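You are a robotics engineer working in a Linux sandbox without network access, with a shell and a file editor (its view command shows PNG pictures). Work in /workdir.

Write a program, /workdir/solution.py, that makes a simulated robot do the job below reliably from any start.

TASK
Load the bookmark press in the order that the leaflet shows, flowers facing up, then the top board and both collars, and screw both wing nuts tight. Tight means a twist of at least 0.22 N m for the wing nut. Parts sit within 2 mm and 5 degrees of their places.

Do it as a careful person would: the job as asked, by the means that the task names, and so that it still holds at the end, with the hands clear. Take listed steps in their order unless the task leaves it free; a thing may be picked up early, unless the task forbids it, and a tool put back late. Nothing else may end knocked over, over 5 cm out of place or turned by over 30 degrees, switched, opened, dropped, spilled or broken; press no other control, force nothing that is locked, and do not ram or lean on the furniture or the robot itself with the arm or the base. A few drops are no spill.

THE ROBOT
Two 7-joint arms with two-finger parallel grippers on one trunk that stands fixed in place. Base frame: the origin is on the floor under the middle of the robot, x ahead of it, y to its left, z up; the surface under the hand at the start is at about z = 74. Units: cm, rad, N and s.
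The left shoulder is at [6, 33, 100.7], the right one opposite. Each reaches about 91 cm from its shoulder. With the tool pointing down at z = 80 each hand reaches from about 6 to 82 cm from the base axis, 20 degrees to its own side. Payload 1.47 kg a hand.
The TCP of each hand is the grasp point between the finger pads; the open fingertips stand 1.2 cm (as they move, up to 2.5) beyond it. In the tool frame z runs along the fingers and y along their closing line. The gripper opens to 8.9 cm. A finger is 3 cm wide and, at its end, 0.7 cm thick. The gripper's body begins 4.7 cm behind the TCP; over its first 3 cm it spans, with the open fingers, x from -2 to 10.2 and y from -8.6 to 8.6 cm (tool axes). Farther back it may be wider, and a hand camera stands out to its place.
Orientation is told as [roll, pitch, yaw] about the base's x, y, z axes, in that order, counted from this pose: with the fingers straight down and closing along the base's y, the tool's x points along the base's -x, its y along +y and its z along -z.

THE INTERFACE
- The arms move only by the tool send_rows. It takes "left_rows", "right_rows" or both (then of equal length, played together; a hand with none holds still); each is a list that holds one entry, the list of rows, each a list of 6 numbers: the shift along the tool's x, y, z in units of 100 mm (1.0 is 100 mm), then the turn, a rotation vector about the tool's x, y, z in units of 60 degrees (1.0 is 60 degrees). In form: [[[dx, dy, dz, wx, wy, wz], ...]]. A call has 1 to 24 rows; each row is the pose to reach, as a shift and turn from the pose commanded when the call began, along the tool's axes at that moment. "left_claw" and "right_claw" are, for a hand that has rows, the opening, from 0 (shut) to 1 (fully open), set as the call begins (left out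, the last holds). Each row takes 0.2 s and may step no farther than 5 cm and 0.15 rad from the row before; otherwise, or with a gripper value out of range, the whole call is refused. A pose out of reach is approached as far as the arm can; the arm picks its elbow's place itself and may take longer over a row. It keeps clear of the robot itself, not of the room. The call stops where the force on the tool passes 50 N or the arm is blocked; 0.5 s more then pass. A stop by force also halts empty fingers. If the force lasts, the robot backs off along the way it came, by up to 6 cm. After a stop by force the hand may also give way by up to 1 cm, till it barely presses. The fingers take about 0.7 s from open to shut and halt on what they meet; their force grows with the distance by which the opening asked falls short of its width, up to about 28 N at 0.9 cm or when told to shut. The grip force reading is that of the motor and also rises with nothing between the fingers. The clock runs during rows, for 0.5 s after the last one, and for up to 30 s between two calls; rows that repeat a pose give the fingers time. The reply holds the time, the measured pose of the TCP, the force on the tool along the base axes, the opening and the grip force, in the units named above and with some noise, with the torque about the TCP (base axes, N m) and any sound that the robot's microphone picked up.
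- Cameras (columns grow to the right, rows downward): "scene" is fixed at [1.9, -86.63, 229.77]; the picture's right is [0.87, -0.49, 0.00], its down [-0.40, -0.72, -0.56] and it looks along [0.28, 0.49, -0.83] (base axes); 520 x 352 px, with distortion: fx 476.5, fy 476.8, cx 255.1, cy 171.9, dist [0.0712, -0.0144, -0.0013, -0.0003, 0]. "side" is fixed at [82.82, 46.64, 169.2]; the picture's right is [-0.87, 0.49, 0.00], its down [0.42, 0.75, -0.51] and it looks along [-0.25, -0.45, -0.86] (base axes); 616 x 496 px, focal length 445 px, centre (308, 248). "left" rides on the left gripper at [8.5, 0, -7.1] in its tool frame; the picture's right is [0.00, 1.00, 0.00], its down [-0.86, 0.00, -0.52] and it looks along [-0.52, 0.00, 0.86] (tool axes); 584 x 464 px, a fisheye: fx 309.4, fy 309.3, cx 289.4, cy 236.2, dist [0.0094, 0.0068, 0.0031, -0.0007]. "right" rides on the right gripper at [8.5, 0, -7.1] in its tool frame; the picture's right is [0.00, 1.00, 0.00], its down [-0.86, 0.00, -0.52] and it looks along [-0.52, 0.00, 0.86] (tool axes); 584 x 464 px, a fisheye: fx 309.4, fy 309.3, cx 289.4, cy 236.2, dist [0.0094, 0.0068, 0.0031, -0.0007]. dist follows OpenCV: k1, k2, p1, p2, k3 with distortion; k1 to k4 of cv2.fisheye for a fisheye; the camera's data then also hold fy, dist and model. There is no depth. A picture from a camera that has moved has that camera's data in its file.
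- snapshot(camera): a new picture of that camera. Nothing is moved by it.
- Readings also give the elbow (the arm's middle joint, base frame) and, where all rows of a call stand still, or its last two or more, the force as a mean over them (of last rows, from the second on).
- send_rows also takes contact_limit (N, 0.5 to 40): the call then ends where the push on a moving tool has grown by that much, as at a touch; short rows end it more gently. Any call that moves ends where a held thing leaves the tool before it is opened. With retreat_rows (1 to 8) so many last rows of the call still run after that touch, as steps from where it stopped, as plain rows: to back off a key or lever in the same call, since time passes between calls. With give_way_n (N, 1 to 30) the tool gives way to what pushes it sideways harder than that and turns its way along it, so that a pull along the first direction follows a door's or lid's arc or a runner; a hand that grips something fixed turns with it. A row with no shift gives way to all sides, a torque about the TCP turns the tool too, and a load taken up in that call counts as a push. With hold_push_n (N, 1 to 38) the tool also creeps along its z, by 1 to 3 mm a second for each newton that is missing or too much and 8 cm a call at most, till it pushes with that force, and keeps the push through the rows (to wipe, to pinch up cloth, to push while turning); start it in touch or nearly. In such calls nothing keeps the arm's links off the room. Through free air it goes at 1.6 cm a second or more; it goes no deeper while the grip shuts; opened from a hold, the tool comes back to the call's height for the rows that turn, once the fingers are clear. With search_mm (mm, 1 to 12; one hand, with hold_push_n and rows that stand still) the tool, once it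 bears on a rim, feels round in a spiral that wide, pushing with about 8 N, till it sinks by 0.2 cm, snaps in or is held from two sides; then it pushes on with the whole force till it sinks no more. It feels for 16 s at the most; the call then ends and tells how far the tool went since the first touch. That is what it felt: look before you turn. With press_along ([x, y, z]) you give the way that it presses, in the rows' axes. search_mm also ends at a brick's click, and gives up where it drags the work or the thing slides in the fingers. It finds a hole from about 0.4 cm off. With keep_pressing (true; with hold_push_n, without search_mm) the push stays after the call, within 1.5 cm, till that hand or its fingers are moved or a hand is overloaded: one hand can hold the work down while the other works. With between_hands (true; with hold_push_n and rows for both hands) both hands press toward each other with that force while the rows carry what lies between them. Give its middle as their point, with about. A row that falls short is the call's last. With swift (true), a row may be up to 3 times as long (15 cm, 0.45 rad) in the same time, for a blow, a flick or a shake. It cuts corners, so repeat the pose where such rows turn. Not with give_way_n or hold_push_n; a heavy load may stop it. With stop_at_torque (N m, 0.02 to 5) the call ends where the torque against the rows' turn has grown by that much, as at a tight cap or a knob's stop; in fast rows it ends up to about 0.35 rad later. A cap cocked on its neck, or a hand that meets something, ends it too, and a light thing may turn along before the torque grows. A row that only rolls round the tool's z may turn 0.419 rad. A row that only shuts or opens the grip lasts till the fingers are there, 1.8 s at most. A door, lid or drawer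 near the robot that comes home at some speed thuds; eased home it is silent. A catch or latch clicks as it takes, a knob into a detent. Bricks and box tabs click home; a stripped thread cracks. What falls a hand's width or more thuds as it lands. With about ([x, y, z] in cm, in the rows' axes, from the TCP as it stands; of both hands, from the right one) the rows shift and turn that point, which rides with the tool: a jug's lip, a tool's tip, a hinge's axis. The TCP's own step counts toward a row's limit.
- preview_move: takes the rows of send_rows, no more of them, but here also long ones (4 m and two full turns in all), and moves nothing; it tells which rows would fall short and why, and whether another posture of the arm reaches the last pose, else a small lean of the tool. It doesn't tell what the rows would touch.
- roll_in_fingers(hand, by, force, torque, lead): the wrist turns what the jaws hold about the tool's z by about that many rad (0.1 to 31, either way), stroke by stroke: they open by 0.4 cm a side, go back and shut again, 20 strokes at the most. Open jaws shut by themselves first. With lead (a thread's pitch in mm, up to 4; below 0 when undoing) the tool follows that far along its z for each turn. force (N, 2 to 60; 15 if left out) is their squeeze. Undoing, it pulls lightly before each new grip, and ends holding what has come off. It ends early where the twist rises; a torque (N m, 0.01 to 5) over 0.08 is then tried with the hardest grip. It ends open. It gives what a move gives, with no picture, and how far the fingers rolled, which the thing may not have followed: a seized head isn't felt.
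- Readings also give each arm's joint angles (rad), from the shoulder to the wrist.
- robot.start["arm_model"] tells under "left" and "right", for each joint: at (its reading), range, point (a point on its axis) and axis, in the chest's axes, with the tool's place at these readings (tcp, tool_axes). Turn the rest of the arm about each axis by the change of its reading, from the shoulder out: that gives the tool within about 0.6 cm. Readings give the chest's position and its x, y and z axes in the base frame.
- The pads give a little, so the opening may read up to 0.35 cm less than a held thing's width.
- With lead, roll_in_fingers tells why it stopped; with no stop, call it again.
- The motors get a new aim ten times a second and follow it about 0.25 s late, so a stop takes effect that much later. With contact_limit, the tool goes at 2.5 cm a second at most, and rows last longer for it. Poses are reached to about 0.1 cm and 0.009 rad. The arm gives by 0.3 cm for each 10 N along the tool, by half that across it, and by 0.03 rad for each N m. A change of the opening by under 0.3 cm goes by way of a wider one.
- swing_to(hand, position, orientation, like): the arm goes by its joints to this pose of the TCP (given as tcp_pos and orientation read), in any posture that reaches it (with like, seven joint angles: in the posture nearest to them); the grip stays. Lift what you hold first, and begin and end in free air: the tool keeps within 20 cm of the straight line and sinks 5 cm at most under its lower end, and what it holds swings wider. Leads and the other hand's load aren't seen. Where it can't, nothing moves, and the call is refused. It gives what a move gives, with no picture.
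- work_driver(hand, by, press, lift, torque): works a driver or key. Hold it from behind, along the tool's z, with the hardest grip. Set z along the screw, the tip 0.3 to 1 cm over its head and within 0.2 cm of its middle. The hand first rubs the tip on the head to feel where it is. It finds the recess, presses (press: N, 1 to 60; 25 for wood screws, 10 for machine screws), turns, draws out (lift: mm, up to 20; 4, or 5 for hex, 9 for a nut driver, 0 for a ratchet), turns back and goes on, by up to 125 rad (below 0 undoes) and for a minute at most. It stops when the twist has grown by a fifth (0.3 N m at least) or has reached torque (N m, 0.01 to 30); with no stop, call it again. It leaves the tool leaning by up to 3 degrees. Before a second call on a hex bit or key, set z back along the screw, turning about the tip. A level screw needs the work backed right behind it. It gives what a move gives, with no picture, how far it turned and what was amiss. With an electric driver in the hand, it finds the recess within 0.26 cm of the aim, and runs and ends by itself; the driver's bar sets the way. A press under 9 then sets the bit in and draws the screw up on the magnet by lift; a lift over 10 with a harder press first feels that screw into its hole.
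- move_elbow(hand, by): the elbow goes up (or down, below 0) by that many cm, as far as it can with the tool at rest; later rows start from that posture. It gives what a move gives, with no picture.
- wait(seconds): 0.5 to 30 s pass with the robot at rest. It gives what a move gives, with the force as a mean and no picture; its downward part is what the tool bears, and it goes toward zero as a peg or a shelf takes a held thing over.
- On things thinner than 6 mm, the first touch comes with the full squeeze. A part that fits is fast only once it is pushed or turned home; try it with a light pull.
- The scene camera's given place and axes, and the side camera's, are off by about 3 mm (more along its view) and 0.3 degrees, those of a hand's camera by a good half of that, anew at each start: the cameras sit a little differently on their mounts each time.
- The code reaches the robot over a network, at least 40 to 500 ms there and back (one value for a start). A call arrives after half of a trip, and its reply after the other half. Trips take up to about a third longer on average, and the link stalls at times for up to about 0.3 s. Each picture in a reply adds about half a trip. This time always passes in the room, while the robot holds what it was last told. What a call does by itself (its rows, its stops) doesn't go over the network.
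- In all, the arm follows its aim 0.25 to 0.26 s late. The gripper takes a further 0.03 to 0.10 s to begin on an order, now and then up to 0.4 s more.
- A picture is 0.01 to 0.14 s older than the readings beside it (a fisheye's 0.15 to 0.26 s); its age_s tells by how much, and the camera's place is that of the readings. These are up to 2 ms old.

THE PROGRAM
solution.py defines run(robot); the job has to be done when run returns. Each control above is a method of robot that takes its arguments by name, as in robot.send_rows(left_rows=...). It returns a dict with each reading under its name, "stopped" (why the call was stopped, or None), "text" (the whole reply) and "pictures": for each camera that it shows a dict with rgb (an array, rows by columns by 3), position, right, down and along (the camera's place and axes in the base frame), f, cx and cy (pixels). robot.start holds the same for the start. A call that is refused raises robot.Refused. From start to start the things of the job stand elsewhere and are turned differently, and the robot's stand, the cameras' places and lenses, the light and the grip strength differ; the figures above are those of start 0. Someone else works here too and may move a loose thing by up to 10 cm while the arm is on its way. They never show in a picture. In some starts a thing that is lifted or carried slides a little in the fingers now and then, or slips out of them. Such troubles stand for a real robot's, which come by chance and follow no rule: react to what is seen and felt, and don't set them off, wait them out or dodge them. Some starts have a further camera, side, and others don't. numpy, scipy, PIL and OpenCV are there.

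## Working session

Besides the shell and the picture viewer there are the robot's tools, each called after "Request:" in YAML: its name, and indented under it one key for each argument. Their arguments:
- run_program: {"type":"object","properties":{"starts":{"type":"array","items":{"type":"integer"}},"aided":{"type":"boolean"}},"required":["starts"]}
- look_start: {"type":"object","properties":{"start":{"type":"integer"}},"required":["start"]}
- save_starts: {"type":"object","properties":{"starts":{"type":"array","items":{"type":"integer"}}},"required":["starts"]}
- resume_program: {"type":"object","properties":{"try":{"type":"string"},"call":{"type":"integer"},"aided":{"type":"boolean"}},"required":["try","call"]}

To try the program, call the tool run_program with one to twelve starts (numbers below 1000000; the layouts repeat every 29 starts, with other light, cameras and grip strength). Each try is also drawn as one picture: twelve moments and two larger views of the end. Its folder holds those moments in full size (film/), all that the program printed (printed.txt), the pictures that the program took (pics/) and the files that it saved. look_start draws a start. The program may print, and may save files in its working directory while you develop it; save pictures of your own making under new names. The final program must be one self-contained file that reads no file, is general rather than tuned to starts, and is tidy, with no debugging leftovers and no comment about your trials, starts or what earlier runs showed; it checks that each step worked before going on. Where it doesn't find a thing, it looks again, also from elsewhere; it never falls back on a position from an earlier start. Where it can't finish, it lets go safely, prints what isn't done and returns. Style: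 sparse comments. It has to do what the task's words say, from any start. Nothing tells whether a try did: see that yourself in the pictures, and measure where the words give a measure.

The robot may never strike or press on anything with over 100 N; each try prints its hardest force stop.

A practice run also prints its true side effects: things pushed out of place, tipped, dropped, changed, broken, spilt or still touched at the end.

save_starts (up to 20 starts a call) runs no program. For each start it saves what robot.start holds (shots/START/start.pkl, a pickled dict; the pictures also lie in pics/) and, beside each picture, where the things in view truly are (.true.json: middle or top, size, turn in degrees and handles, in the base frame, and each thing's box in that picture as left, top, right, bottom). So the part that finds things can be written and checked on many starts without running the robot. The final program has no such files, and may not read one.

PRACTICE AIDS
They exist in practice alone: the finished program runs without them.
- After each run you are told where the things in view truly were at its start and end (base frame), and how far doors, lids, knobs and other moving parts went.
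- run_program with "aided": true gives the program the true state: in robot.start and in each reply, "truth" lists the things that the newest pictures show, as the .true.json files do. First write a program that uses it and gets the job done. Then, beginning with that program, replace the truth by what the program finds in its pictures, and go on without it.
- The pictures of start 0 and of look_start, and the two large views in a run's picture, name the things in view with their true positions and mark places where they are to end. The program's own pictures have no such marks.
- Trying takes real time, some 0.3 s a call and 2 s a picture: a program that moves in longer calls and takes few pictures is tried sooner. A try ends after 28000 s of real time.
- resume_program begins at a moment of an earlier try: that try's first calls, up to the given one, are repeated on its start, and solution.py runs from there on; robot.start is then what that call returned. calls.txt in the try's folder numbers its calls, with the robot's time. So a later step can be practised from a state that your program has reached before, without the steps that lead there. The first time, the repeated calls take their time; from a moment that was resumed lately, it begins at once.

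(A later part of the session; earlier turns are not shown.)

```bash
cd /workdir && wc -l src/*.py && cat src/a_head.py && cat src/d_job.py | sed -n 1,420p
```

```text
  154 src/a_head.py
  462 src/b_see.py
  259 src/c_arm.py
  807 src/d_job.py
 1682 total
"""Loads the bookmark press and screws its wing nuts tight. Units: cm, rad, N."""
import contextlib
import functools
import itertools

import cv2
import numpy as np
from scipy.spatial.transform import Rotation

TABLE = 74.0
ORDER = ("felt", "pink", "card", "white", "card", "blue", "felt", "board")
SIZE = {
    "base": (23.0, 5.8, 1.6), "board": (20.6, 5.2, 1.2), "felt": (20.6, 5.2, 0.5),
    "card": (20.6, 5.2, 0.4), "pink": (20.6, 5.2, 0.3), "white": (20.6, 5.2, 0.3),
    "blue": (20.6, 5.2, 0.3), "collar": (2.0, 2.0, 1.0), "nut": (3.8, 1.5, 2.1),
    "rest": (13.2, 33.0, 1.2),
}
STUD_X, STUD_R, STUD_TOP, TIP_R, HOLE_R = 8.8, 0.3, 7.3, 0.225, 0.425
TIP_Z = TABLE + STUD_TOP
HUB_R, HUB_TOP, LEAD_IN, PITCH = 0.735, 0.88, 0.25, 0.1
RAIL_TOP, RAIL_X, SLOTS = 1.2, 6.2, (-12.3, -4.1, 4.1, 12.3)
FULL_OPENING = 8.86
TIGHT = 0.36
UP = np.array([0.0, 0.0, 1.0])


class Trouble(Exception):
    """A step that could not be done."""


class Lost(Exception):
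    """A part is not where it should be; the argument is where it was last known."""


class Unreached(Exception):
    """An arm did not get to a pose that was thought to be within its reach."""


def vec(*values):
    return np.array(values, float)


def norm(v):
    return np.linalg.norm(v, axis=-1)


def rot(*v):
    return Rotation.from_rotvec(v).as_matrix()


def rotvec(R):
    return Rotation.from_matrix(R).as_rotvec()


def rot_onto(a, b):
    """The least rotation that takes the unit vector a to b."""
    axis = np.cross(a, b)
    return rot(*axis / (norm(axis) + 1e-12) * np.arctan2(norm(axis), a @ b))


def wrap(angle, period=2 * np.pi):
    return (angle + period / 2) % period - period / 2


def heading(angle):
    return vec(np.cos(angle), np.sin(angle), 0)


def grid(*axes):
    return np.stack(np.meshgrid(*axes, indexing="ij"), -1).reshape(-1, len(axes)).astype(float)


def either_way(*sizes):
    return [0.0] + [sign * size for size in sizes for sign in (1, -1)]


class Pose:
    def __init__(self, p, R=np.eye(3)):
        self.p, self.R = np.array(p, float), R

    def __mul__(self, other):
        return Pose(self.at(other.p), self.R @ other.R)

    def at(self, points):
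        return np.asarray(points) @ self.R.T + self.p

    def local(self, points):
        return (np.asarray(points) - self.p) @ self.R

    def inv(self):
        return Pose(-self.p @ self.R, self.R.T)

    def moved(self, shift):
        return Pose(self.p + shift, self.R)

    def raised_to(self, z):
        return Pose([self.p[0], self.p[1], z], self.R)

    @property
    def yaw(self):
        return np.arctan2(self.R[1, 0], self.R[0, 0])

    @property
    def tilt(self):
        return np.arccos(min(1.0, abs(self.R[2, 2])))


def level(x, y, z, yaw=0.0):
    return Pose([x, y, z], rot(0, 0, yaw))


def pointing_down(p, head, lean=0.0, roll=0.0):
    """Tool pose with its camera toward `head` and its fingers leaning that way."""
    return Pose(p, rot(0, 0, head) @ rot(0, -lean, 0) @ rot(np.pi + roll, 0, 0))


def trail(pose, x, *legs):
    """The poses of a flat part that is drawn along by the point x of its middle line, its far end trailing."""
    poses, (p, yaw) = [pose], (pose.at([x, 0, 0]), pose.yaw)
    for leg in legs:
        count = round(20 * norm(leg) / sum(map(norm, legs)))
        for _ in range(count):
            p, yaw = p + leg / count, yaw + (x and leg / count @ heading(yaw + np.pi / 2) / (x + 10 * np.sign(x)))
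            poses.append(level(*p - x * heading(yaw), yaw))
    return poses


def fingertip(opening):
    return np.interp(opening, [0, 1.1, 2.2, 3.63, 5.32, 6.65, 8.88], [2.46, 2.53, 2.52, 2.43, 2.22, 1.94, 1.22])


class Thing:
    """A part, posed by the middle of its underside."""

    def __init__(self, kind, pose, score=0.0):
        self.kind, self.pose, self.score = kind, pose, score

    @property
    def size(self):
        return SIZE[self.kind]

    @property
    def small(self):
        return self.kind in ("collar", "nut")

    def body(self, step=0.6, grow=0.0):
        length, width, height = self.size
        axes = [np.linspace(-d / 2 - grow, d / 2 + grow, int(d / step) + 2) for d in (length, width)]
        return self.pose.at(grid(*axes, [0, height]))

    def covers(self, point, grow=0.0):
        return (abs(self.pose.local(point)[..., :2]) < np.array(self.size[:2]) / 2 + grow).all(-1)


# ---------------------------------------------------------------- the job


class Job:
    def __init__(self, robot):
        self.robot = robot
        self.arms = [Arm(robot, side) for side in ("left", "right")]
        self.active = self.arms[0]
        self.loose, self.rests, self.leaflet, self.base = [], [], None, None
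        self.layers = []
        self.on_stud = {-1: [], 1: []}
        self.steps = list(ORDER + ("collar", "collar", "nut", "nut"))

    # ---- the table and what is on it

    @property
    def load(self):
        return sum(SIZE[kind][2] for kind in self.layers)

    @property
    def top(self):
        return TABLE + SIZE["base"][2] + self.load

    def lid(self):
        """The uppermost flat part of the press."""
        kind = (["base"] + self.layers)[-1]
        return Thing(kind, self.base.pose.raised_to(self.top - SIZE[kind][2]))

    def tip(self, end):
        return self.base.pose.at([end * STUD_X, 0, STUD_TOP])

    def cloud(self, without=None, press=True):
        """Points on everything that a hand could run into."""
        parts = [t.body() for t in self.loose if t is not without] + [np.zeros((0, 3))]
        for rest in self.rests:
            parts.append(rest.pose.at(grid([-6.6, -5.8, 5.8, 6.6], np.linspace(-16.5, 16.5, 56), [RAIL_TOP])))
            parts.append(rest.pose.at(grid(np.linspace(-6, 6, 21), [-16.4, -15.8, -15.2, 15.2, 15.8, 16.4], [0.4])))
        if self.leaflet:
            face = grid(np.linspace(0, 1, 30), np.linspace(-21, 21, 43))
            parts.append(self.leaflet.at(np.c_[13.4 * face[:, 0], face[:, 1], 26.5 * face[:, 0]]))
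            parts.append(self.leaflet.at(grid(np.linspace(0, 19.3, 30), [-21, 21], [0.4])))
        if self.base and press:
            if without is not self.base:
                face = self.lid().body()[::2] * [1, 1, 0]
                parts += [self.base.body()] + [face + z * UP for z in np.linspace(TABLE, self.top - 0.15, 7)]
            for end, fitted in self.on_stud.items():
                radius, top = ((0.3, STUD_TOP), (1.0, STUD_TOP), (1.9, STUD_TOP + 2.1))[len(fitted)]
                parts += [self.base.pose.at(arc(end * STUD_X, z, radius, 12)[0]) for z in np.arange(top, 2, -0.7)]
        return np.concatenate(parts)

    def on_press(self, plate):
        return norm(self.base.pose.local(plate.pose.p)[:2]) < 1.0 and plate.pose.p[2] < self.top + 0.5

    def spot_loose(self, view):
        """The collars and nuts that stand on the table or on the top board, and not on a stud."""
        found, closed = [], "board" in self.layers
        for part in spot_small(view):
            rises = np.linspace(1, self.top - TABLE + 2.5 * closed, 6)[:, None]
            sight = part.pose.p + rises * (view.camera.p - part.pose.p) / (view.camera.p[2] - TABLE)
            if self.open_ground(part) and not self.base.covers(sight, 0.2).any():
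                found.append(part)
        for part in spot_small(view, self.top) if closed else ():
            if self.lid().covers(part.pose.p) and all(norm((part.pose.p - self.tip(end))[:2]) > (1, 1.5, 3)[len(fitted)]
                                                      for end, fitted in self.on_stud.items()):
                found.append(part)
        return found

    def merge(self, sightings):
        """One part for each place at which some were seen, of the kind that most sightings give."""
        things = []
        for best in distinct(sightings):
            group = [s for s in sightings if same_place(s, best)]
            kind = max({s.kind for s in group}, key=lambda k: sum(s.score for s in group if s.kind == k))
            thing = max((s for s in group if s.kind == kind), key=lambda s: s.score)
            things.append(Thing(kind, thing.pose, sum(s.score for s in group if s.kind == kind)))
        return things

    def notice(self, found):
        """Takes sightings into the list of loose parts."""
        for thing in found:
            twins = [t for t in self.loose if same_place(t, thing) and (t.kind == thing.kind or t.small or coincide(t, thing))]
            mistaken = any(t.kind != thing.kind and t.score > thing.score for t in twins)
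            if not mistaken and (thing.small or not self.on_press(thing)):
                self.loose = [t for t in self.loose if t not in twins] + [thing]

    def forget(self, thing):
        self.loose = [t for t in self.loose if t is not thing]

    def parts(self, kind):
        return sorted((t for t in self.loose if t.kind == kind), key=lambda t: -t.score)

    def open_ground(self, thing):
        if self.leaflet and (abs(self.leaflet.local(thing.pose.p)[:2] - [20, 0]) < [20, 21.5]).all():
            return False
        return not any(t.covers(thing.pose.p, 0.5) for t in self.loose if not t.small)

    def lookouts(self, arm):
        return [pointing_down([x, y * arm.sign, 104], 0, lean)
                for x, y, lean in ((47, 36, 0.1), (66, 36, 0.45), (64, 9, 0.45), (47, 9, 0.1))]

    def survey(self):
        """Finds everything, and calibrates both hand cameras on the plates."""
        views, close, plates, bases = [], [], [], []
        for arm in self.arms:
            arm.swing_home()
        for arm in self.arms:
            for pose in self.lookouts(arm):
                self.travel(arm, pose)
                views.append(arm.look())
                plates += spot_plates(views[-1])
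                bases += spot_press(views[-1])
            middle = min([t.pose.p for t in plates] or [pose.p], key=lambda p: norm(p[:2] - [52, 28 * arm.sign]))
            for twist, z in ((-2.1, 92), (0, 88), (2.1, 92)):
                self.travel(arm, pointing_down([*middle[:2], z], arm.bearing(middle) + twist))
                close.append(arm.look())
                plates += spot_plates(close[-1])
        plates = self.merge(plates)
        bases = [b for b in self.merge(bases) if not any(same_place(b, t) for t in plates)]
        self.base = max(bases, key=lambda t: t.score, default=None)
        views, wide = views + close, views
        on_rails = [Thing(t.kind, level(*t.pose.p[:2], TABLE + RAIL_TOP, t.pose.yaw)) for t in plates
                    if t.kind != "board" and abs(t.pose.p[2] - TABLE - RAIL_TOP) < 0.7 and t.pose.tilt < 0.1]
        calibrate(views, on_rails + [self.base] * bool(self.base))
        self.loose = plates = [lay_flat(views, refine(views, t, LOOSE)) for t in plates]
        self.rests, self.leaflet = spot_rests(wide, plates), spot_leaflet(wide)
        if not self.base:
            self.find_base()
        self.loose += self.merge([part for view in wide for part in self.spot_loose(view)])
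        debug_world(self)  #DBG

    def views_round(self, about):
        """Pictures of a place from three sides."""
        arm = min(self.arms, key=lambda a: norm(about - a.shoulder))
        for turn, height in ((0, 22), (1.2, 26), (-1.2, 26)):
            for lean in np.arange(0, 0.9, 0.15):
                head = arm.bearing(about) + (0 if lean else turn)
                pose = pointing_down(np.r_[about[:2], TABLE + height] - 28 * lean * heading(head + turn / 3), head, lean)
                if arm.reaches(pose.p, pose.R) and clearance(pose, hand_boxes(FULL_OPENING), self.cloud()) > 2:
                    self.travel(arm, pose)
                    yield arm.look()
                    break

    def sweep(self, about=None):
        """Pictures of the table: first from round about a place, then of all of it."""
        if about is not None:
            yield from self.views_round(about)
        for shift in ([0, 0, 0], [-6, 7, -7]):
            for arm in sorted(self.arms, key=lambda a: a is not self.active):
                for pose in self.lookouts(arm):
                    self.travel(arm, pose.moved(vec(*shift) * [1, arm.sign, 1]))
                    yield arm.look()

    def spot_base(self, view):
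        top = (self.lid().kind, self.lid().pose.p[2]) if self.base else ()
        found = [t for t in spot_press(view, *top) if not any(same_place(t, other) for other in self.loose)]
        if found:
            self.adopt_base(found[0].pose)
        return bool(found)

    def find_base(self):
        for view in self.sweep(self.base and self.base.pose.p):
            if self.spot_base(view):
                return
        raise Trouble("the press base is nowhere to be seen")

    def adopt_base(self, pose):
        if self.base and pose.R[:, 0] @ self.base.pose.R[:, 0] < 0:
            pose = pose * level(0, 0, 0, np.pi)
        self.base = Thing("base", level(*pose.p[:2], TABLE, pose.yaw))

    def search(self, kind, about=None):
        """Looks about until one more part of that kind is known."""
        count, small = len(self.parts(kind)), kind in ("collar", "nut")
        if about is not None and not small:
            self.notice(spot_fallen(list(self.views_round(about)), kind, about))
        views = self.sweep(about if small else None)
        while len(self.parts(kind)) <= count and (view := next(views, None)):
            self.notice(self.spot_loose(view) if small else spot_plates(view))
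        debug("searched", kind, [(t.pose.p, t.pose.tilt, t.score) for t in self.parts(kind)])  #DBG
        if not self.parts(kind):
            raise Trouble(f"no {kind} is to be seen")

    # ---- getting about

    def route(self, arm, target):
        """The corners of a way up, across and down, no higher than it takes to pass over everything."""
        start, cloud = arm.aim, self.cloud()
        boxes = hand_boxes(arm.opening if arm.held else FULL_OPENING, arm.held)
        best = (-1, None)
        for back, z in itertools.product((0, 10), min(start.p[2], target.p[2]) + np.arange(0, 20, 1.5)):
            ends = [pose.raised_to(max(z, pose.p[2])) for pose in (start, target)]
            if back:
                ends[1:1] = [end.moved(-back * heading(arm.bearing(end.p))) for end in ends]
            way = [pose for a, b in zip(ends, ends[1:]) for pose in [a] + arm.steps(a, b, 1.5)]
            gap = min(clearance(pose, boxes, cloud) for pose in way)
            gap = min(gap, min(pose.at(finger_corners(arm.opening))[:, 2].min() for pose in way) - TABLE)
            best = max(best, (gap, ends), key=lambda b: b[0])
            if gap > 1.1:
                break
        corners = [start]
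        for corner in best[1]:
            if min(norm(corner.p - other.p) + turn_between(corner, other) for other in (corners[-1], target)) > 0.01:
                corners.append(corner)
        return corners[1:] + [target]

    def travel(self, arm, target):
        """Sends the other arm home and brings this one to the target, an empty hand open. False if it falls short."""
        if self.active is not arm:
            self.travel(self.active, self.active.home)
        self.active = arm
        for again in (False, True):
            if again:
                arm.rise(3)
            if again or arm.elbow_sag > 0.7:
                arm.raise_elbow()
            if not arm.go(*self.route(arm, target), opening=None if arm.held else FULL_OPENING):
                return True
        return False

    def arrive(self, arm, target):
        if not self.travel(arm, target):
            arm.dead_ends.append(target)
            raise Unreached

    # ---- choosing a grip

    def can_be_at(self, arm, tool, rise, boxes, cloud, gap=0.25):
        way = [tool, tool.moved(rise * UP)]
        return all(arm.reaches(pose.p, pose.R) and clearance(pose, boxes, cloud) > gap for pose in way)

    def takes(self, thing, plain, without=None):
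        """The (arm, grip) pairs that get hold of the part where it lies, the best first."""
        ways, places, turns = grips(thing.kind)
        p, R = thing.pose.at(places), thing.pose.R @ turns
        options = []
        for arm in self.arms:
            usable = arm.reaches(p, R) & arm.reaches(p + 5 * UP, R)
            effort = 0.12 * abs(arm.twist(p, R)) + 0.015 * norm(p - arm.shoulder) + 0.3 * (arm is not self.active)
            options += [(ways[i].cost + effort[i], arm, ways[i]) for i in np.flatnonzero(usable) if ways[i].plain or not plain]
        cloud = self.cloud(without or thing)
        for _, arm, grip in sorted(options, key=lambda option: option[0]):
            tool = thing.pose * grip.pose
            if thing.pose.at(grip.feet)[:, 2].min() > TABLE and all(
                    self.can_be_at(arm, tool, 5, hand_boxes(opening), cloud, 0.2) for opening in (grip.opening, grip.width)):
                yield arm, grip

    def seats(self, kind, base=None):
        """The poses that the part may end in."""
        base = base or self.base.pose
        top = SIZE["base"][2] + self.load
        if kind not in ("collar", "nut"):
            return [base * level(0, 0, top, yaw) for yaw in (0, np.pi)]
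        return [base * level(end * STUD_X, 0, top + (kind == "nut"), yaw) for end, fitted in self.on_stud.items()
                if len(fitted) == (kind == "nut") for yaw in np.arange(12) * np.pi / 6]

    def seat_for(self, arm, kind, held, base=None):
        """The seat that this arm gets to best with the part as it is held, or None."""
        cloud, boxes = self.cloud(press=False), hand_boxes(FULL_OPENING)
        tools = [(seat, seat * held.inv()) for seat in self.seats(kind, base)]
        for seat, tool in sorted(tools, key=lambda t: abs(arm.twist(t[1].p, t[1].R)) + 0.05 * norm(t[1].p - arm.shoulder)):
            turns = [Pose(tool.p, rot(0, 0, a) @ tool.R) for a in ((-1.6, -0.8, 0, 0.8, 1.6) if kind == "nut" else (0,))]
            if all(self.can_be_at(arm, pose, TIP_Z + 1.5 - seat.p[2], boxes, cloud, 0.8) for pose in turns):
                return seat
        return None

    def straight_way(self, thing):
        """An arm and grip with which the part goes from where it lies onto the press."""
        return next(((arm, grip) for arm, grip in self.takes(thing, True)
                     if self.seat_for(arm, thing.kind, grip.pose.inv())), None)

    def free_places(self, arm):
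        """The places at which the held part can be put down, the nearest first."""
        held, cloud, now = arm.held, self.cloud(), arm.pose * arm.held.pose
        places = [level(*spot) for spot in grid(np.arange(38, 74, 3), np.arange(-45, 46, 3), [TABLE], np.arange(12) * np.pi / 6)]
        if not held.small:
            places += [rest.pose * level(0, y, RAIL_TOP, yaw) for rest in self.rests for y in SLOTS for yaw in (0, np.pi)]
        places.sort(key=lambda at: norm(at.p - now.p) + 4 * abs(wrap(at.yaw - now.yaw)) - 12 * (at.p[2] > TABLE))
        room, hand = [part_box(Thing(held.kind, Pose([0, 0, 0])))], hand_boxes(arm.opening + 1.5)
        for place in places:
            tool = place * held.pose.inv()
            near = min(norm((place.p - other.shoulder)[:2]) for other in self.arms) < 69
            if not (near and arm.reaches(tool.p, tool.R) and Thing(held.kind, place).body(9)[:, 0].min() > 35):
                continue
            lift, gap = (0.3, 0.15) if place.p[2] > TABLE else (0, 1.5)
            if clearance(place.moved(lift * UP), room, cloud) > gap and self.can_be_at(arm, tool.moved(0.3 * UP), 4, hand, cloud):
                yield place

    # ---- taking and putting down

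    def recognise(self, arm, thing):
        """The part as the hand's camera shows it, if it is about where it was thought to be."""
        views, reaches = [arm.look()], (12, 9, 7, 5, 4, 3, 2, 2)
        if thing.small:
            found = [t for t in spot_small(views[0], thing.pose.p[2]) if t.kind == thing.kind and same_place(t, thing)]
            return refine(views, found[0]) if found else None
        if thing is self.base:
            return self.base if self.sight_press(views[0]) else None
        seen = lay_flat(views, refine(views, thing, LOOSE, reaches))
        if seen.pose.tilt > 0.01 or not borne_out(views[0], seen):
            here, across = arm.aim, heading(seen.pose.yaw + np.pi / 2)
            self.travel(arm, here.moved(4 * UP + 5 * across * np.sign(across @ (arm.shoulder - here.p))))
            views.append(arm.look())
            self.arrive(arm, here)
            seen = best_fit(views, [seen, thing], reaches)
        debug_seen(views[0], thing, seen)  #DBG
        return seen if any(borne_out(view, seen) for view in views) else None

    def plate_in_hand(self, arm, view):
        """Measures how the held plate sits in the fingers. False if the picture doesn't show it there."""
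        tries = grid([0, -1, 1, -2, 2], [0, -0.35, 0.35], [0, -0.12, 0.12, -0.3, 0.3])
        best, pivot = (0.0, None), Pose([0, 0, arm.held.pose.p[2]])
        for x, z, pitch in sorted(tries, key=lambda t: norm(t / [1, 0.35, 0.12])):
            guess = view.tool * pivot * Pose([x, 0, z], rot(0, pitch, 0)) * pivot.inv() * arm.held.pose
            fit = refine([view], Thing(arm.held.kind, guess), vec(1.5, 0.1, 0.3, 0.002, 0.15, 0.02), (9, 7, 5, 4, 3, 2, 2))
            shares = list(support(view, fit).values()) or [0]
            best = max(best, (0.7 * np.mean(shares) + 0.3 * min(shares), fit), key=lambda b: b[0])
            if best[0] > 0.75:
                break
        if best[0] > 0.5:
            arm.held.pose = view.tool.inv() * best[1].pose
        debug_held(arm, view, best)  #DBG
        return best[0] > 0.5

    def small_in_hand(self, arm, view, first=False):
        """Measures where the held collar or nut sits. False if it has slid, for one picture can't tell which way."""
        guess = Thing(arm.held.kind, view.tool * arm.held.pose)
        fit = refine([view], guess, vec(0.3, 0.3, 0.005, 0.001, 0.001, 0.1), (6, 5, 4, 3, 2, 2))
        change = fit.pose.p - guess.pose.p
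        steady = norm(change) < (0.35 if first else 0.16) and support(view, fit).get(0, 0) > 0.6
        debug("small", fit.kind, arm.held.pose.p, (view.tool.inv() * fit.pose).p, support(view, fit), steady)  #DBG
        if steady:
            arm.held.pose = view.tool.inv() * fit.pose.moved(0 * change if first else -0.5 * change)
        else:  #DBG
            debug_draw(view, fit, "small")  #DBG
        return steady

    def in_hand(self, arm, view):
        seen = self.small_in_hand(arm, view) if arm.held.small else self.plate_in_hand(arm, view)
        if not seen:
            arm.check_hold()
        return seen

    def approach(self, arm, thing, tool):
        """Looks at the part from over the tool's pose. False if it lies so differently that it needs a new plan."""
        before = thing.pose
        self.arrive(arm, tool.moved(5 * UP))
        seen = self.recognise(arm, thing)
        if not seen:
            self.forget(thing)
            raise Lost(before.p)
        yaw = before.yaw + (0 if thing.kind == "collar" else wrap(seen.pose.yaw - before.yaw, np.pi))
        thing.pose = seen.pose * level(0, 0, 0, yaw - seen.pose.yaw)
        change = before.inv() * thing.pose
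        return norm(change.p) < 0.5 and norm(rotvec(change.R)) < (0.2 if thing.small else 0.05)

    def grasp(self, arm, grip, thing):
        """Shuts the fingers on the part. False if that has to be planned anew."""
        if not self.approach(arm, thing, thing.pose * grip.pose):
            return False
        tool = thing.pose * grip.pose
        arm.go(tool.moved((thing.size[2] + 1.2) * UP), opening=grip.opening, stride=1.5)
        if not (arm.feel_to(tool) and arm.pose.p[2] > tool.p[2] + 0.25):
            arm.set_jaws(0)
            if 0.8 * grip.width - 0.3 < arm.opening < grip.width + (3 if grip.skew else 0.4):
                return True
            arm.set_jaws(grip.opening)
        arm.go(tool.moved(5 * UP))
        return False

    def lift(self, arm, thing):
        """Lifts the part that the fingers have just shut on; they have centred it, and turned a plate square to them."""
        held = arm.pose.inv() * thing.pose
        if not thing.small:
            bite, across = Pose([0, 0, held.p[2]]), held.R[:, 1] * np.sign(held.R[1, 1])
            held = bite * Pose([0, 0, 0], rot_onto(across, vec(0, 1, 0))) * bite.inv() * held
        held.p[1] = 0
        arm.held, arm.held_width = Thing(thing.kind, held), arm.opening
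        self.forget(thing)
        if thing.small:
            self.small_in_hand(arm, arm.look(), first=True)
        on_studs = any(thing.covers(self.tip(end)) for end in (-1, 1))
        arm.rise(TIP_Z + 3 - thing.pose.p[2] if on_studs else 2.5, stride=1.0)
        if not thing.small:
            self.in_hand(arm, arm.look())

    def set_down(self, arm, place):
        self.arrive(arm, (place * arm.held.pose.inv()).moved(2 * UP))
        if not arm.held.small:
            self.in_hand(arm, arm.look())
        tool = place * arm.held.pose.inv()
        arm.go(tool.moved(1.5 * UP))
        arm.feel_to(tool.moved(-0.1 * UP), limit=3)
        self.loose.append(Thing(arm.held.kind, place, 1.0))
        arm.let_go(arm.opening + 1.5)
        arm.rise(4, stride=2)

    def restage(self, arm):
        """Puts the held part down, if it can be at a place from which it goes straight onto the press."""
        handy = (place for place in itertools.islice(self.free_places(arm), 300) if self.straight_way(Thing(arm.held.kind, place)))
        place = next(handy, None) or next(self.free_places(arm), None)
        debug("restage", place and place.p)  #DBG
        if not place:
            raise Trouble(f"there is no room to put the {arm.held.kind} down")
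        self.set_down(arm, place)

    def drags(self, thing):
        """Ways to draw a part under the fingertips to where it is easy to grip: (arm, tool poses, its last place)."""
        cloud, flat = self.cloud(thing), level(*thing.pose.p[:2], TABLE, thing.pose.yaw)
        room, hand = [part_box(Thing(thing.kind, Pose([0, 0, 0])))], hand_boxes(0 if thing.small else 2)
        offsets, slides = ([0], [0]) if thing.small else (either_way(6.5), either_way(6, 11, 16))
        moves = grid([3, 5, 7, 9, 12, 15], np.arange(16) * np.pi / 8, offsets, slides)
        for far, way, x, slide in sorted(moves, key=lambda move: move[0] + abs(move[3])):
            path = [Thing(thing.kind, pose) for pose in trail(flat, x, slide * flat.R[:, 0], far * heading(way))]
            overlaps = [part.covers(cloud).sum() for part in path[::3]]
            if np.diff(overlaps).max() > 0 or clearance(path[-1].pose, room, cloud) < 1.0:
                continue
            if not any(grip.cost < 2.5 for _, grip in itertools.islice(self.takes(path[-1], False, thing), 1)):
                continue
            for lean, turn, arm in itertools.product((0, 0.35, 0.65, 0.95), either_way(0.5, 1.57), self.arms):
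                tool = pointing_down(thing.pose.at([x, 0, thing.size[2]]), arm.bearing(flat.p) + turn, lean)
```

```bash
cd /workdir && sed -n 420,807p src/d_job.py
```

```text
                tool = pointing_down(thing.pose.at([x, 0, thing.size[2]]), arm.bearing(flat.p) + turn, lean)
                tool = tool * Pose([1.5 * (lean > 0), 0, -fingertip(2)])
                tools = [part.pose * flat.inv() * tool for part in path]
                sunk = tools[-1].moved((TABLE - thing.pose.p[2]) * UP)
                if all(self.can_be_at(arm, pose, 5, hand, cloud) for pose in (tool, tools[10], sunk)):
                    debug("drag", thing.kind, thing.pose.p, thing.pose.tilt, slide, far, way, x, lean, turn, arm.side, path[-1].pose.p, path[-1].pose.yaw)  #DBG
                    yield arm, tools, path[-1].pose

    def drag(self, thing, arm, tools, goal):
        if self.approach(arm, thing, tools[0]):
            arm.go(tools[0].moved(1.5 * UP), opening=0 if thing.small else 2, stride=1)
            arm.feel_to(tools[0].moved(-1.0 * UP), limit=2)
            poses = [tool.raised_to(arm.aim.p[2]) for tool in tools[:1] * 2 + tools]
            arm.play(poses, hold_push_n=4, press_along=(-UP @ arm.aim.R).tolist())
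            arm.rise(5, stride=1)
            self.forget(thing)
            raise Lost(goal.p)

    def fetch(self, kind):
        """Ends with such a part in a hand that can fit it, after putting it down nearer if need be."""
        for _ in range(10):
            parts = self.parts(kind)[:self.steps.count(kind)]
            if not parts:
                self.search(kind)
                continue
            plans = [(*way, t) for t in parts for way in [self.straight_way(t)] if way]
            straight = bool(plans)
            plans = plans or [(*way, t) for t in parts for way in itertools.islice(self.takes(t, False), 1)]
            arm, grip, thing = min(plans, key=lambda plan: plan[1].cost + 0.3 * (plan[0] is not self.active),
                                   default=(None, None, parts[0]))
            awkward = not grip or (grip.cost > 3.5 and not thing.small)
            if awkward and (way := next(self.drags(thing), None)):
                self.drag(thing, *way)
                continue
            if not grip:
                raise Trouble(f"the {kind} lies where no grip gets it")
            debug("fetch", kind, thing.pose.p, arm.side, straight, "cost", grip.cost, "skew", grip.skew, grip.pose.p)  #DBG
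            if self.grasp(arm, grip, thing):
                self.lift(arm, thing)
                if straight:
                    return arm
                self.restage(arm)
        raise Trouble(f"the {kind} could not be gripped")

    # ---- the press

    def stud_reach(self, base):
        """The reach to spare for a hand upright over the farther stud."""
        tools = [pointing_down(base.at([end * STUD_X, 0, STUD_TOP + 4.3]), 0) for end in (-1, 1)]
        return min(max(arm.spare_reach(tool.p, tool.R) for arm in self.arms) for tool in tools)

    def draw_press_near(self):
        """Slides the press a little toward the robot if a stud is out of reach."""
        for _ in range(4):
            if self.stud_reach(self.base.pose) > 1.2:
                return
            cloud, start = self.cloud(press=False), self.base.pose
            goals = [level(*start.p + far * heading(way), start.yaw + turn) for far, way, turn in
                     grid([1, 2, 3, 4, 6, 9], np.arange(16) * np.pi / 8, np.linspace(-0.3, 0.3, 7))]
            goals.sort(key=lambda g: norm(g.p - start.p) + 8 * abs(wrap(g.yaw - start.yaw)))
            goal = next((g for g in goals if self.stud_reach(g) > 2
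                         and clearance(g, [part_box(Thing("base", Pose([0, 0, 0])))], cloud) > 0.5), None)
            way = goal and next(((arm, grip) for arm, grip in self.takes(self.base, False) if not grip.skew
                                 and self.can_be_at(arm, goal * grip.pose, 5, hand_boxes(FULL_OPENING), cloud)), None)
            if not way:
                break
            arm, grip = way
            debug("draw", start.p, start.yaw, goal.p, goal.yaw, arm.side, grip.cost, grip.pose.p)  #DBG
            if self.grasp(arm, grip, self.base):
                arm.go(goal * self.base.pose.inv() * arm.aim, stride=0.5)
                arm.set_jaws(FULL_OPENING)
                self.adopt_base(goal)
                arm.rise(8)
                self.locate_press(arm)
        raise Trouble("the studs are out of reach")

    def sight_tip(self, view, end):
        tip = spot_tip(view, self.tip(end))
        if tip is not None:
            self.base.pose = self.base.pose.moved(tip - self.tip(end))
        return tip is not None

    def sight_press(self, view):
        """Measures the press anew, first by its uppermost part and then by its studs. False if it isn't there."""
        lid = refine([view], self.lid(), FLAT, (9, 7, 5, 4, 3, 2, 2))
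        debug("lid", lid.kind, self.lid().pose.local(lid.pose.p), wrap(lid.pose.yaw - self.base.pose.yaw), support(view, lid), plate_kind(view, lid.pose, lid.size[2]))  #DBG
        if edge_share(view, lid) < 0.6 or not looks_like(view, lid):
            debug_draw(view, lid, "lid")  #DBG
            return False
        before = self.base.pose  #DBG
        ends = [[-STUD_X, 0, 0], [STUD_X, 0, 0]]
        if norm(lid.pose.at(ends) - self.lid().pose.at(ends)).max() > 0.25:
            self.adopt_base(lid.pose)
        near = np.sign(self.base.pose.local(view.camera.p)[0])
        if norm((view.camera.p - self.tip(near))[:2]) < 4:
            self.sight_tip(view, near)
        if not self.on_stud[-1] + self.on_stud[1]:
            studs = refine([view], Thing("studs", self.base.pose), vec(0.1, 0.1, 0.005, 0.001, 0.001, 0.01), (4, 3, 3, 2, 2))
            debug("studs", before.local(studs.pose.at(ends)) - ends, support(view, studs))  #DBG
            self.adopt_base(studs.pose)
        return True

    def overlook(self, arm, aside=0.0):
        """A picture along the press, with the camera over one of its studs or that far to the side."""
        poses = []
        for back, side, turn in grid([0, 4, 8], [-aside, aside], [0, np.pi]):
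            p = self.base.pose.at([0.3 * aside * np.cos(turn), side, STUD_TOP + 4.5 + 0.5 * aside])
            poses.append(pointing_down(p - back * heading(arm.bearing(p)), self.base.pose.yaw + turn))
        self.travel(arm, min(poses, key=lambda pose: 99 * (not arm.reaches(pose.p, pose.R))
                             + norm(pose.p - arm.aim.p) + 20 * turn_between(pose, arm.aim)))
        view = arm.look()
        if arm.held:
            view.hide(Thing(arm.held.kind, view.tool * arm.held.pose).body(9, 0.2))
        return view

    def locate_press(self, arm):
        """Looks at the press, past any part in the hand, and searches for it if it has been moved."""
        view = self.overlook(arm, 12.0 if arm.held and not arm.held.small else 0.0)
        if not (self.sight_press(view) or self.spot_base(view)):
            if arm.held:
                self.restage(arm)
            self.find_base()

    # ---- plates

    def stack(self, arm):
        """Slips the held plate over the studs and lets it go on the stack. False if it needs a new grip."""
        kind, located = arm.held.kind, False
        for _ in range(6):
            seat = arm.held and self.seat_for(arm, kind, arm.held.pose)
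            if not seat:
                break
            on_base, before = self.base.pose.inv() * seat, arm.held.pose
            self.arrive(arm, seat.raised_to(TIP_Z + 0.9) * before.inv())
            view = arm.look()
            if not self.in_hand(arm, view):
                break
            if norm(arm.held.pose.p - before.p) > 0.25 or turn_between(arm.held.pose, before) > 0.03:
                continue
            aligned = self.sight_tip(view, np.sign(self.base.pose.local(view.camera.p)[0])) or located
            if aligned and self.thread_on(arm, self.base.pose * on_base):
                arm.let_go(6.8)
                if not self.landed(arm, kind):
                    raise Lost(seat.p)
                return True
            self.locate_press(arm)
            located = True
        return False

    def thread_on(self, arm, seat):
        """Lowers the plate down the studs. False, with the plate clear of them, if it catches."""
        before = arm.held.pose
        over, entered = (seat.raised_to(TIP_Z + gap) * before.inv() for gap in (0.5, -1.5))
        if norm((over.p - arm.aim.p)[:2]) + 9 * turn_between(over, arm.aim) > 0.3:
            arm.go(over.moved(0.3 * UP), stride=1)
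        caught = arm.feel_to(over, entered, limit=2.5)
        self.in_hand(arm, arm.look())
        change = before.inv() * arm.held.pose
        if caught or norm(rotvec(change.R)) > 0.04 or abs(change.p[2]) > 0.5:
            debug("caught", (arm.pose * arm.held.pose).p[2] - TIP_Z, change.p, rotvec(change.R))  #DBG
            arm.go(over.moved(1.5 * UP), stride=1)
            return False
        lowest = min(arm.pose.at(finger_corners(arm.opening))[:, 2].min() - 0.1, (arm.pose * arm.held.pose).p[2])
        arm.feel_to(arm.aim.moved((seat.p[2] - lowest) * UP))
        return True

    def landed(self, arm, kind):
        """Whether such a plate is now seen on top of the stack."""
        self.layers.append(kind)
        if any(self.sight_press(self.overlook(arm, aside)) for aside in (0, 4)):
            return True
        self.layers.pop()
        return False

    # ---- collars and nuts

    def on_tip(self, arm, end, twist, held):
        """The upright tool's pose when the part that it holds at `held` rests on the stud's tip."""
        R = pointing_down(self.tip(end), arm.bearing(self.tip(end)) + twist).R
        return Pose(self.tip(end) - R @ held, R)

    def look_at_stud(self, arm, end):
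        tool = self.on_tip(arm, end, 0.0, vec(7.5, 0, 4.1))
        self.arrive(arm, tool)
        return arm.look()

    def touch_stud(self, arm, end, twist, depth):
        """Lowers the held part onto the stud, by `depth` at most. Gives the tool's pose at the tip, or None."""
        for _ in range(3):
            if not arm.held or not self.can_fit(arm, end):
                break
            view = self.look_at_stud(arm, end)
            if not self.in_hand(arm, view):
                break
            if not self.sight_tip(view, end):
                self.locate_press(arm)
                continue
            tool = self.on_tip(arm, end, twist, arm.held.pose.p)
            arm.go(tool.moved(1.3 * UP), tool.moved(0.5 * UP), stride=2)
            if not self.in_hand(arm, arm.look()):
                break
            tool = self.on_tip(arm, end, twist, arm.held.pose.p)
            arm.feel_to(tool.moved(0.3 * UP), tool.moved(-depth * UP), limit=3)
            debug("touch", arm.held.kind, arm.pose.p - tool.p)  #DBG
            if arm.pose.p[2] > tool.p[2] - 0.12:
                arm.wriggle()
                debug("wriggled", arm.pose.p - tool.p)  #DBG
            return tool
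        return None

    def can_fit(self, arm, end):
        tool = self.on_tip(arm, end, 0.0, vec(0, 0, 4))
        return arm.reaches(tool.p, tool.R, 0.3)

    def free_stud(self, arm):
        """The stud that the held part is to go on."""
        seat = self.seat_for(arm, arm.held.kind, arm.held.pose)
        return seat and int(np.sign(self.base.pose.local(seat.p)[0]))

    def stud_is_at(self, end, p):
        """The press slides with a part that is on its stud."""
        self.base.pose = self.base.pose.moved((p - self.tip(end)) * [1, 1, 0])

    def fit_collar(self, arm):
        end, depth = self.free_stud(arm), TIP_Z - self.top
        for _ in range(4):
            tool = end and self.touch_stud(arm, end, 0.0, depth + 0.1)
            if not tool:
                break
            if 0.3 < tool.p[2] - arm.pose.p[2] < depth - 0.2:
                arm.feel_to(arm.aim.raised_to(tool.p[2] - depth - 0.1), limit=3)
            if tool.p[2] - arm.pose.p[2] > depth - 0.6:
                self.stud_is_at(end, arm.pose.at(arm.held.pose.p))
                arm.let_go(4)
                if not self.collar_landed(arm, end):
                    raise Lost(self.tip(end))
                return True
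            arm.go(tool.moved(1.3 * UP), stride=1)
        return False

    def collar_landed(self, arm, end):
        """Whether a collar is now seen round the stud."""
        arm.go(arm.aim.raised_to(TIP_Z + 4.1))
        for _ in range(2):
            view = self.look_at_stud(arm, end)
            found = self.sight_tip(view, end)
            seat = self.base.pose * Pose([end * STUD_X, 0, self.top - TABLE])
            collar = refine([view], Thing("collar", seat), FLAT, (5, 4, 3, 2, 2))
            debug("collar landed", found, collar.pose.p - seat.p, support(view, collar))  #DBG
            if found and norm(collar.pose.p - seat.p) < 0.25 and support(view, collar).get(0, 0) > 0.6:
                self.on_stud[end].append("collar")
                return True
            debug_draw(view, collar, "collar")  #DBG
            self.locate_press(arm)
        return False

    def fit_nut(self, arm):
        """Starts the held nut on a stud, where it has caught when half a turn draws it down, and screws it tight."""
        end = self.free_stud(arm)
        for _ in range(4):
            tool = end and self.touch_stud(arm, end, np.pi / 2, 0.5)
            if not tool:
                break
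            arm.roll(np.pi, 0.14, hold_push_n=3, stop_at_torque=0.15)
            debug("nut sunk", arm.pose.p - tool.p)  #DBG
            if 0.13 < tool.p[2] - arm.pose.p[2] < 0.6:
                nut = Thing("nut", (arm.pose * arm.held.pose).raised_to(TIP_Z - LEAD_IN - PITCH / 2))
                arm.held = None
                self.on_stud[end].append("nut")
                self.screw_down(arm, end, nut)
                self.tighten(arm, end, nut)
                return True
            arm.roll(-np.pi, 0.14)
            arm.go(tool.moved(1.3 * UP), stride=1)
        return False

    def take_wings(self, arm, end, nut):
        """Lets go of the nut, turns back if the wrist needs room, and shuts the fingers on the wings."""
        for again in (False, True, True):
            arm.ease_off()
            arm.roll(-np.pi * (arm.twist(arm.aim.p, arm.aim.R) < -0.7), 0.41, pause=3, opening=7.0)
            view = arm.look()
            guess = Thing("nut", nut.pose * level(0, 0, 0, again * wing_yaw(view, nut)))
            seen = refine([view], guess, vec(0.3, 0.3, 0.005, 0.001, 0.001, 0.3), (7, 6, 5, 4, 3, 2, 2))
            debug("nutfit", seen.pose.p, seen.pose.p - nut.pose.p, "dyaw", wrap(seen.pose.yaw - nut.pose.yaw, np.pi), support(view, seen))  #DBG
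            if support(view, seen).get(0, 0) > 0.6:
                nut.pose = seen.pose
            self.stud_is_at(end, nut.pose.p)
            head = arm.aim.yaw + wrap(nut.pose.yaw - arm.aim.yaw, np.pi)
            arm.go(pointing_down(nut.pose.p + (HUB_TOP + fingertip(0.3) + 0.3) * UP, head))
            arm.set_jaws(0)
            if 0.05 < arm.opening < 0.6:
                return
        self.on_stud[end].pop()
        arm.set_jaws(7.0)
        raise Lost(nut.pose.p)

    def turn_nut(self, arm, nut, angle, step, **options):
        """Turns the nut, and counts how far down the thread it has gone."""
        before = arm.pose.yaw
        arm.roll(angle, step, **options)
        turned = wrap(before - arm.pose.yaw - angle / 2) + angle / 2
        nut.pose = level(*nut.pose.p[:2], nut.pose.p[2] - PITCH * turned / (2 * np.pi), arm.pose.yaw)

    def screw_down(self, arm, end, nut):
        """Runs the nut down to its collar by half turns, with a light hand."""
        for _ in range(20):
            self.take_wings(arm, end, nut)
            gap = nut.pose.p[2] - self.top - SIZE["collar"][2]
            if gap < 0.02:
                return
            room = min(np.pi, arm.twist(arm.aim.p, arm.aim.R) + 2.4, 2 * np.pi * gap / PITCH)
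            self.turn_nut(arm, nut, room, 0.14, hold_push_n=1.5, stop_at_torque=0.08)
            debug("STROKE z", nut.pose.p[2], "by hand", arm.pose.p[2] - fingertip(arm.opening) - HUB_TOP, arm.reply["stopped"])  #DBG
        raise Trouble("a wing nut binds on its stud")

    def tighten(self, arm, end, nut):
        """Turns the nut on in small steps. A push down and toward its middle keeps the press from turning along."""
        inward, twists = -4 * end * self.base.pose.R[:, 0], [0.0]
        while len(twists) < 50 and np.mean(twists[-2:]) < TIGHT and sum(t > 0.2 for t in twists) < 10:
            if arm.twist(arm.aim.p, arm.aim.R) < (-2.3 if twists[-1] > 0.1 else -1.2):
                self.take_wings(arm, end, nut)
            for push in (6, 12, 18, 25, 25) if arm.push < 25 else ():
                arm.bear_down(push, inward * push / 25)
            self.turn_nut(arm, nut, 0.12 if twists[-1] > 0.1 or len(twists) < 3 else 0.3, 0.05, hold_push_n=25)
            moving = arm.reading("wrist_torque")[2]  #DBG
            arm.bear_down(25, inward)
            twists.append(arm.reading("wrist_torque")[2])
            debug("TIGHT", len(twists), twists[-1], moving, "F", self.base.pose.R.T @ arm.reading("ft_force") * [end, 1, 1], "z", nut.pose.p[2], "by hand", arm.pose.p[2] - fingertip(arm.opening) - HUB_TOP, "op", arm.opening)  #DBG
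        arm.ease_off()
        arm.set_jaws(7.0)
        arm.rise(4)
        if np.mean(twists[-3:]) < 0.28:
            raise Trouble("a wing nut would not tighten")
        debug("base before", self.base.pose.p, np.degrees(self.base.pose.yaw))  #DBG
        self.locate_press(arm)
        debug("base after", self.base.pose.p, np.degrees(self.base.pose.yaw))  #DBG

    # ---- all of it

    def fell_into_place(self, kind, where):
        ends = [end for end in (-1, 1) if norm((where - self.tip(end))[:2]) < 1 and not self.on_stud[end]]
        if kind == "collar":
            return any(self.collar_landed(self.active, end) for end in ends)
        return kind != "nut" and norm((where - self.base.pose.p)[:2]) < 1 and self.landed(self.active, kind)

    def install(self, kind):
        fit = {"collar": self.fit_collar, "nut": self.fit_nut}.get(kind, self.stack)
        for _ in range(12):
            try:
                if self.active.held:
                    self.restage(self.active)
                self.draw_press_near()
                if fit(self.fetch(kind)):
                    debug("DONE", kind)  #DBG
                    return
            except Unreached:
                debug("UNREACHED", kind)  #DBG
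                continue
            except Lost as lost:
                debug("LOST", kind, lost.args[0])  #DBG
                if self.fell_into_place(kind, lost.args[0]):
                    return
                self.search(kind, lost.args[0])
        raise Trouble(f"the {kind} would not go on")

    def withdraw(self):
        """Puts down what is still held and takes the hand away."""
        arm = self.active
        with contextlib.suppress(Trouble, Lost, Unreached):
            if arm.held:
                self.restage(arm)
        if not arm.held:
            arm.set_jaws(max(arm.opening, 5.0))
            arm.rise(4)
        self.travel(arm, arm.home)


def run(robot):
    job = debug_start(Job(robot))
    try:
        job.survey()
        while job.steps:
            job.install(job.steps[0])
            job.steps.pop(0)
    except (Trouble, Unreached, robot.Refused) as trouble:
        print(f"Not done: {', '.join(job.steps)} ({trouble})")
    job.withdraw()
```

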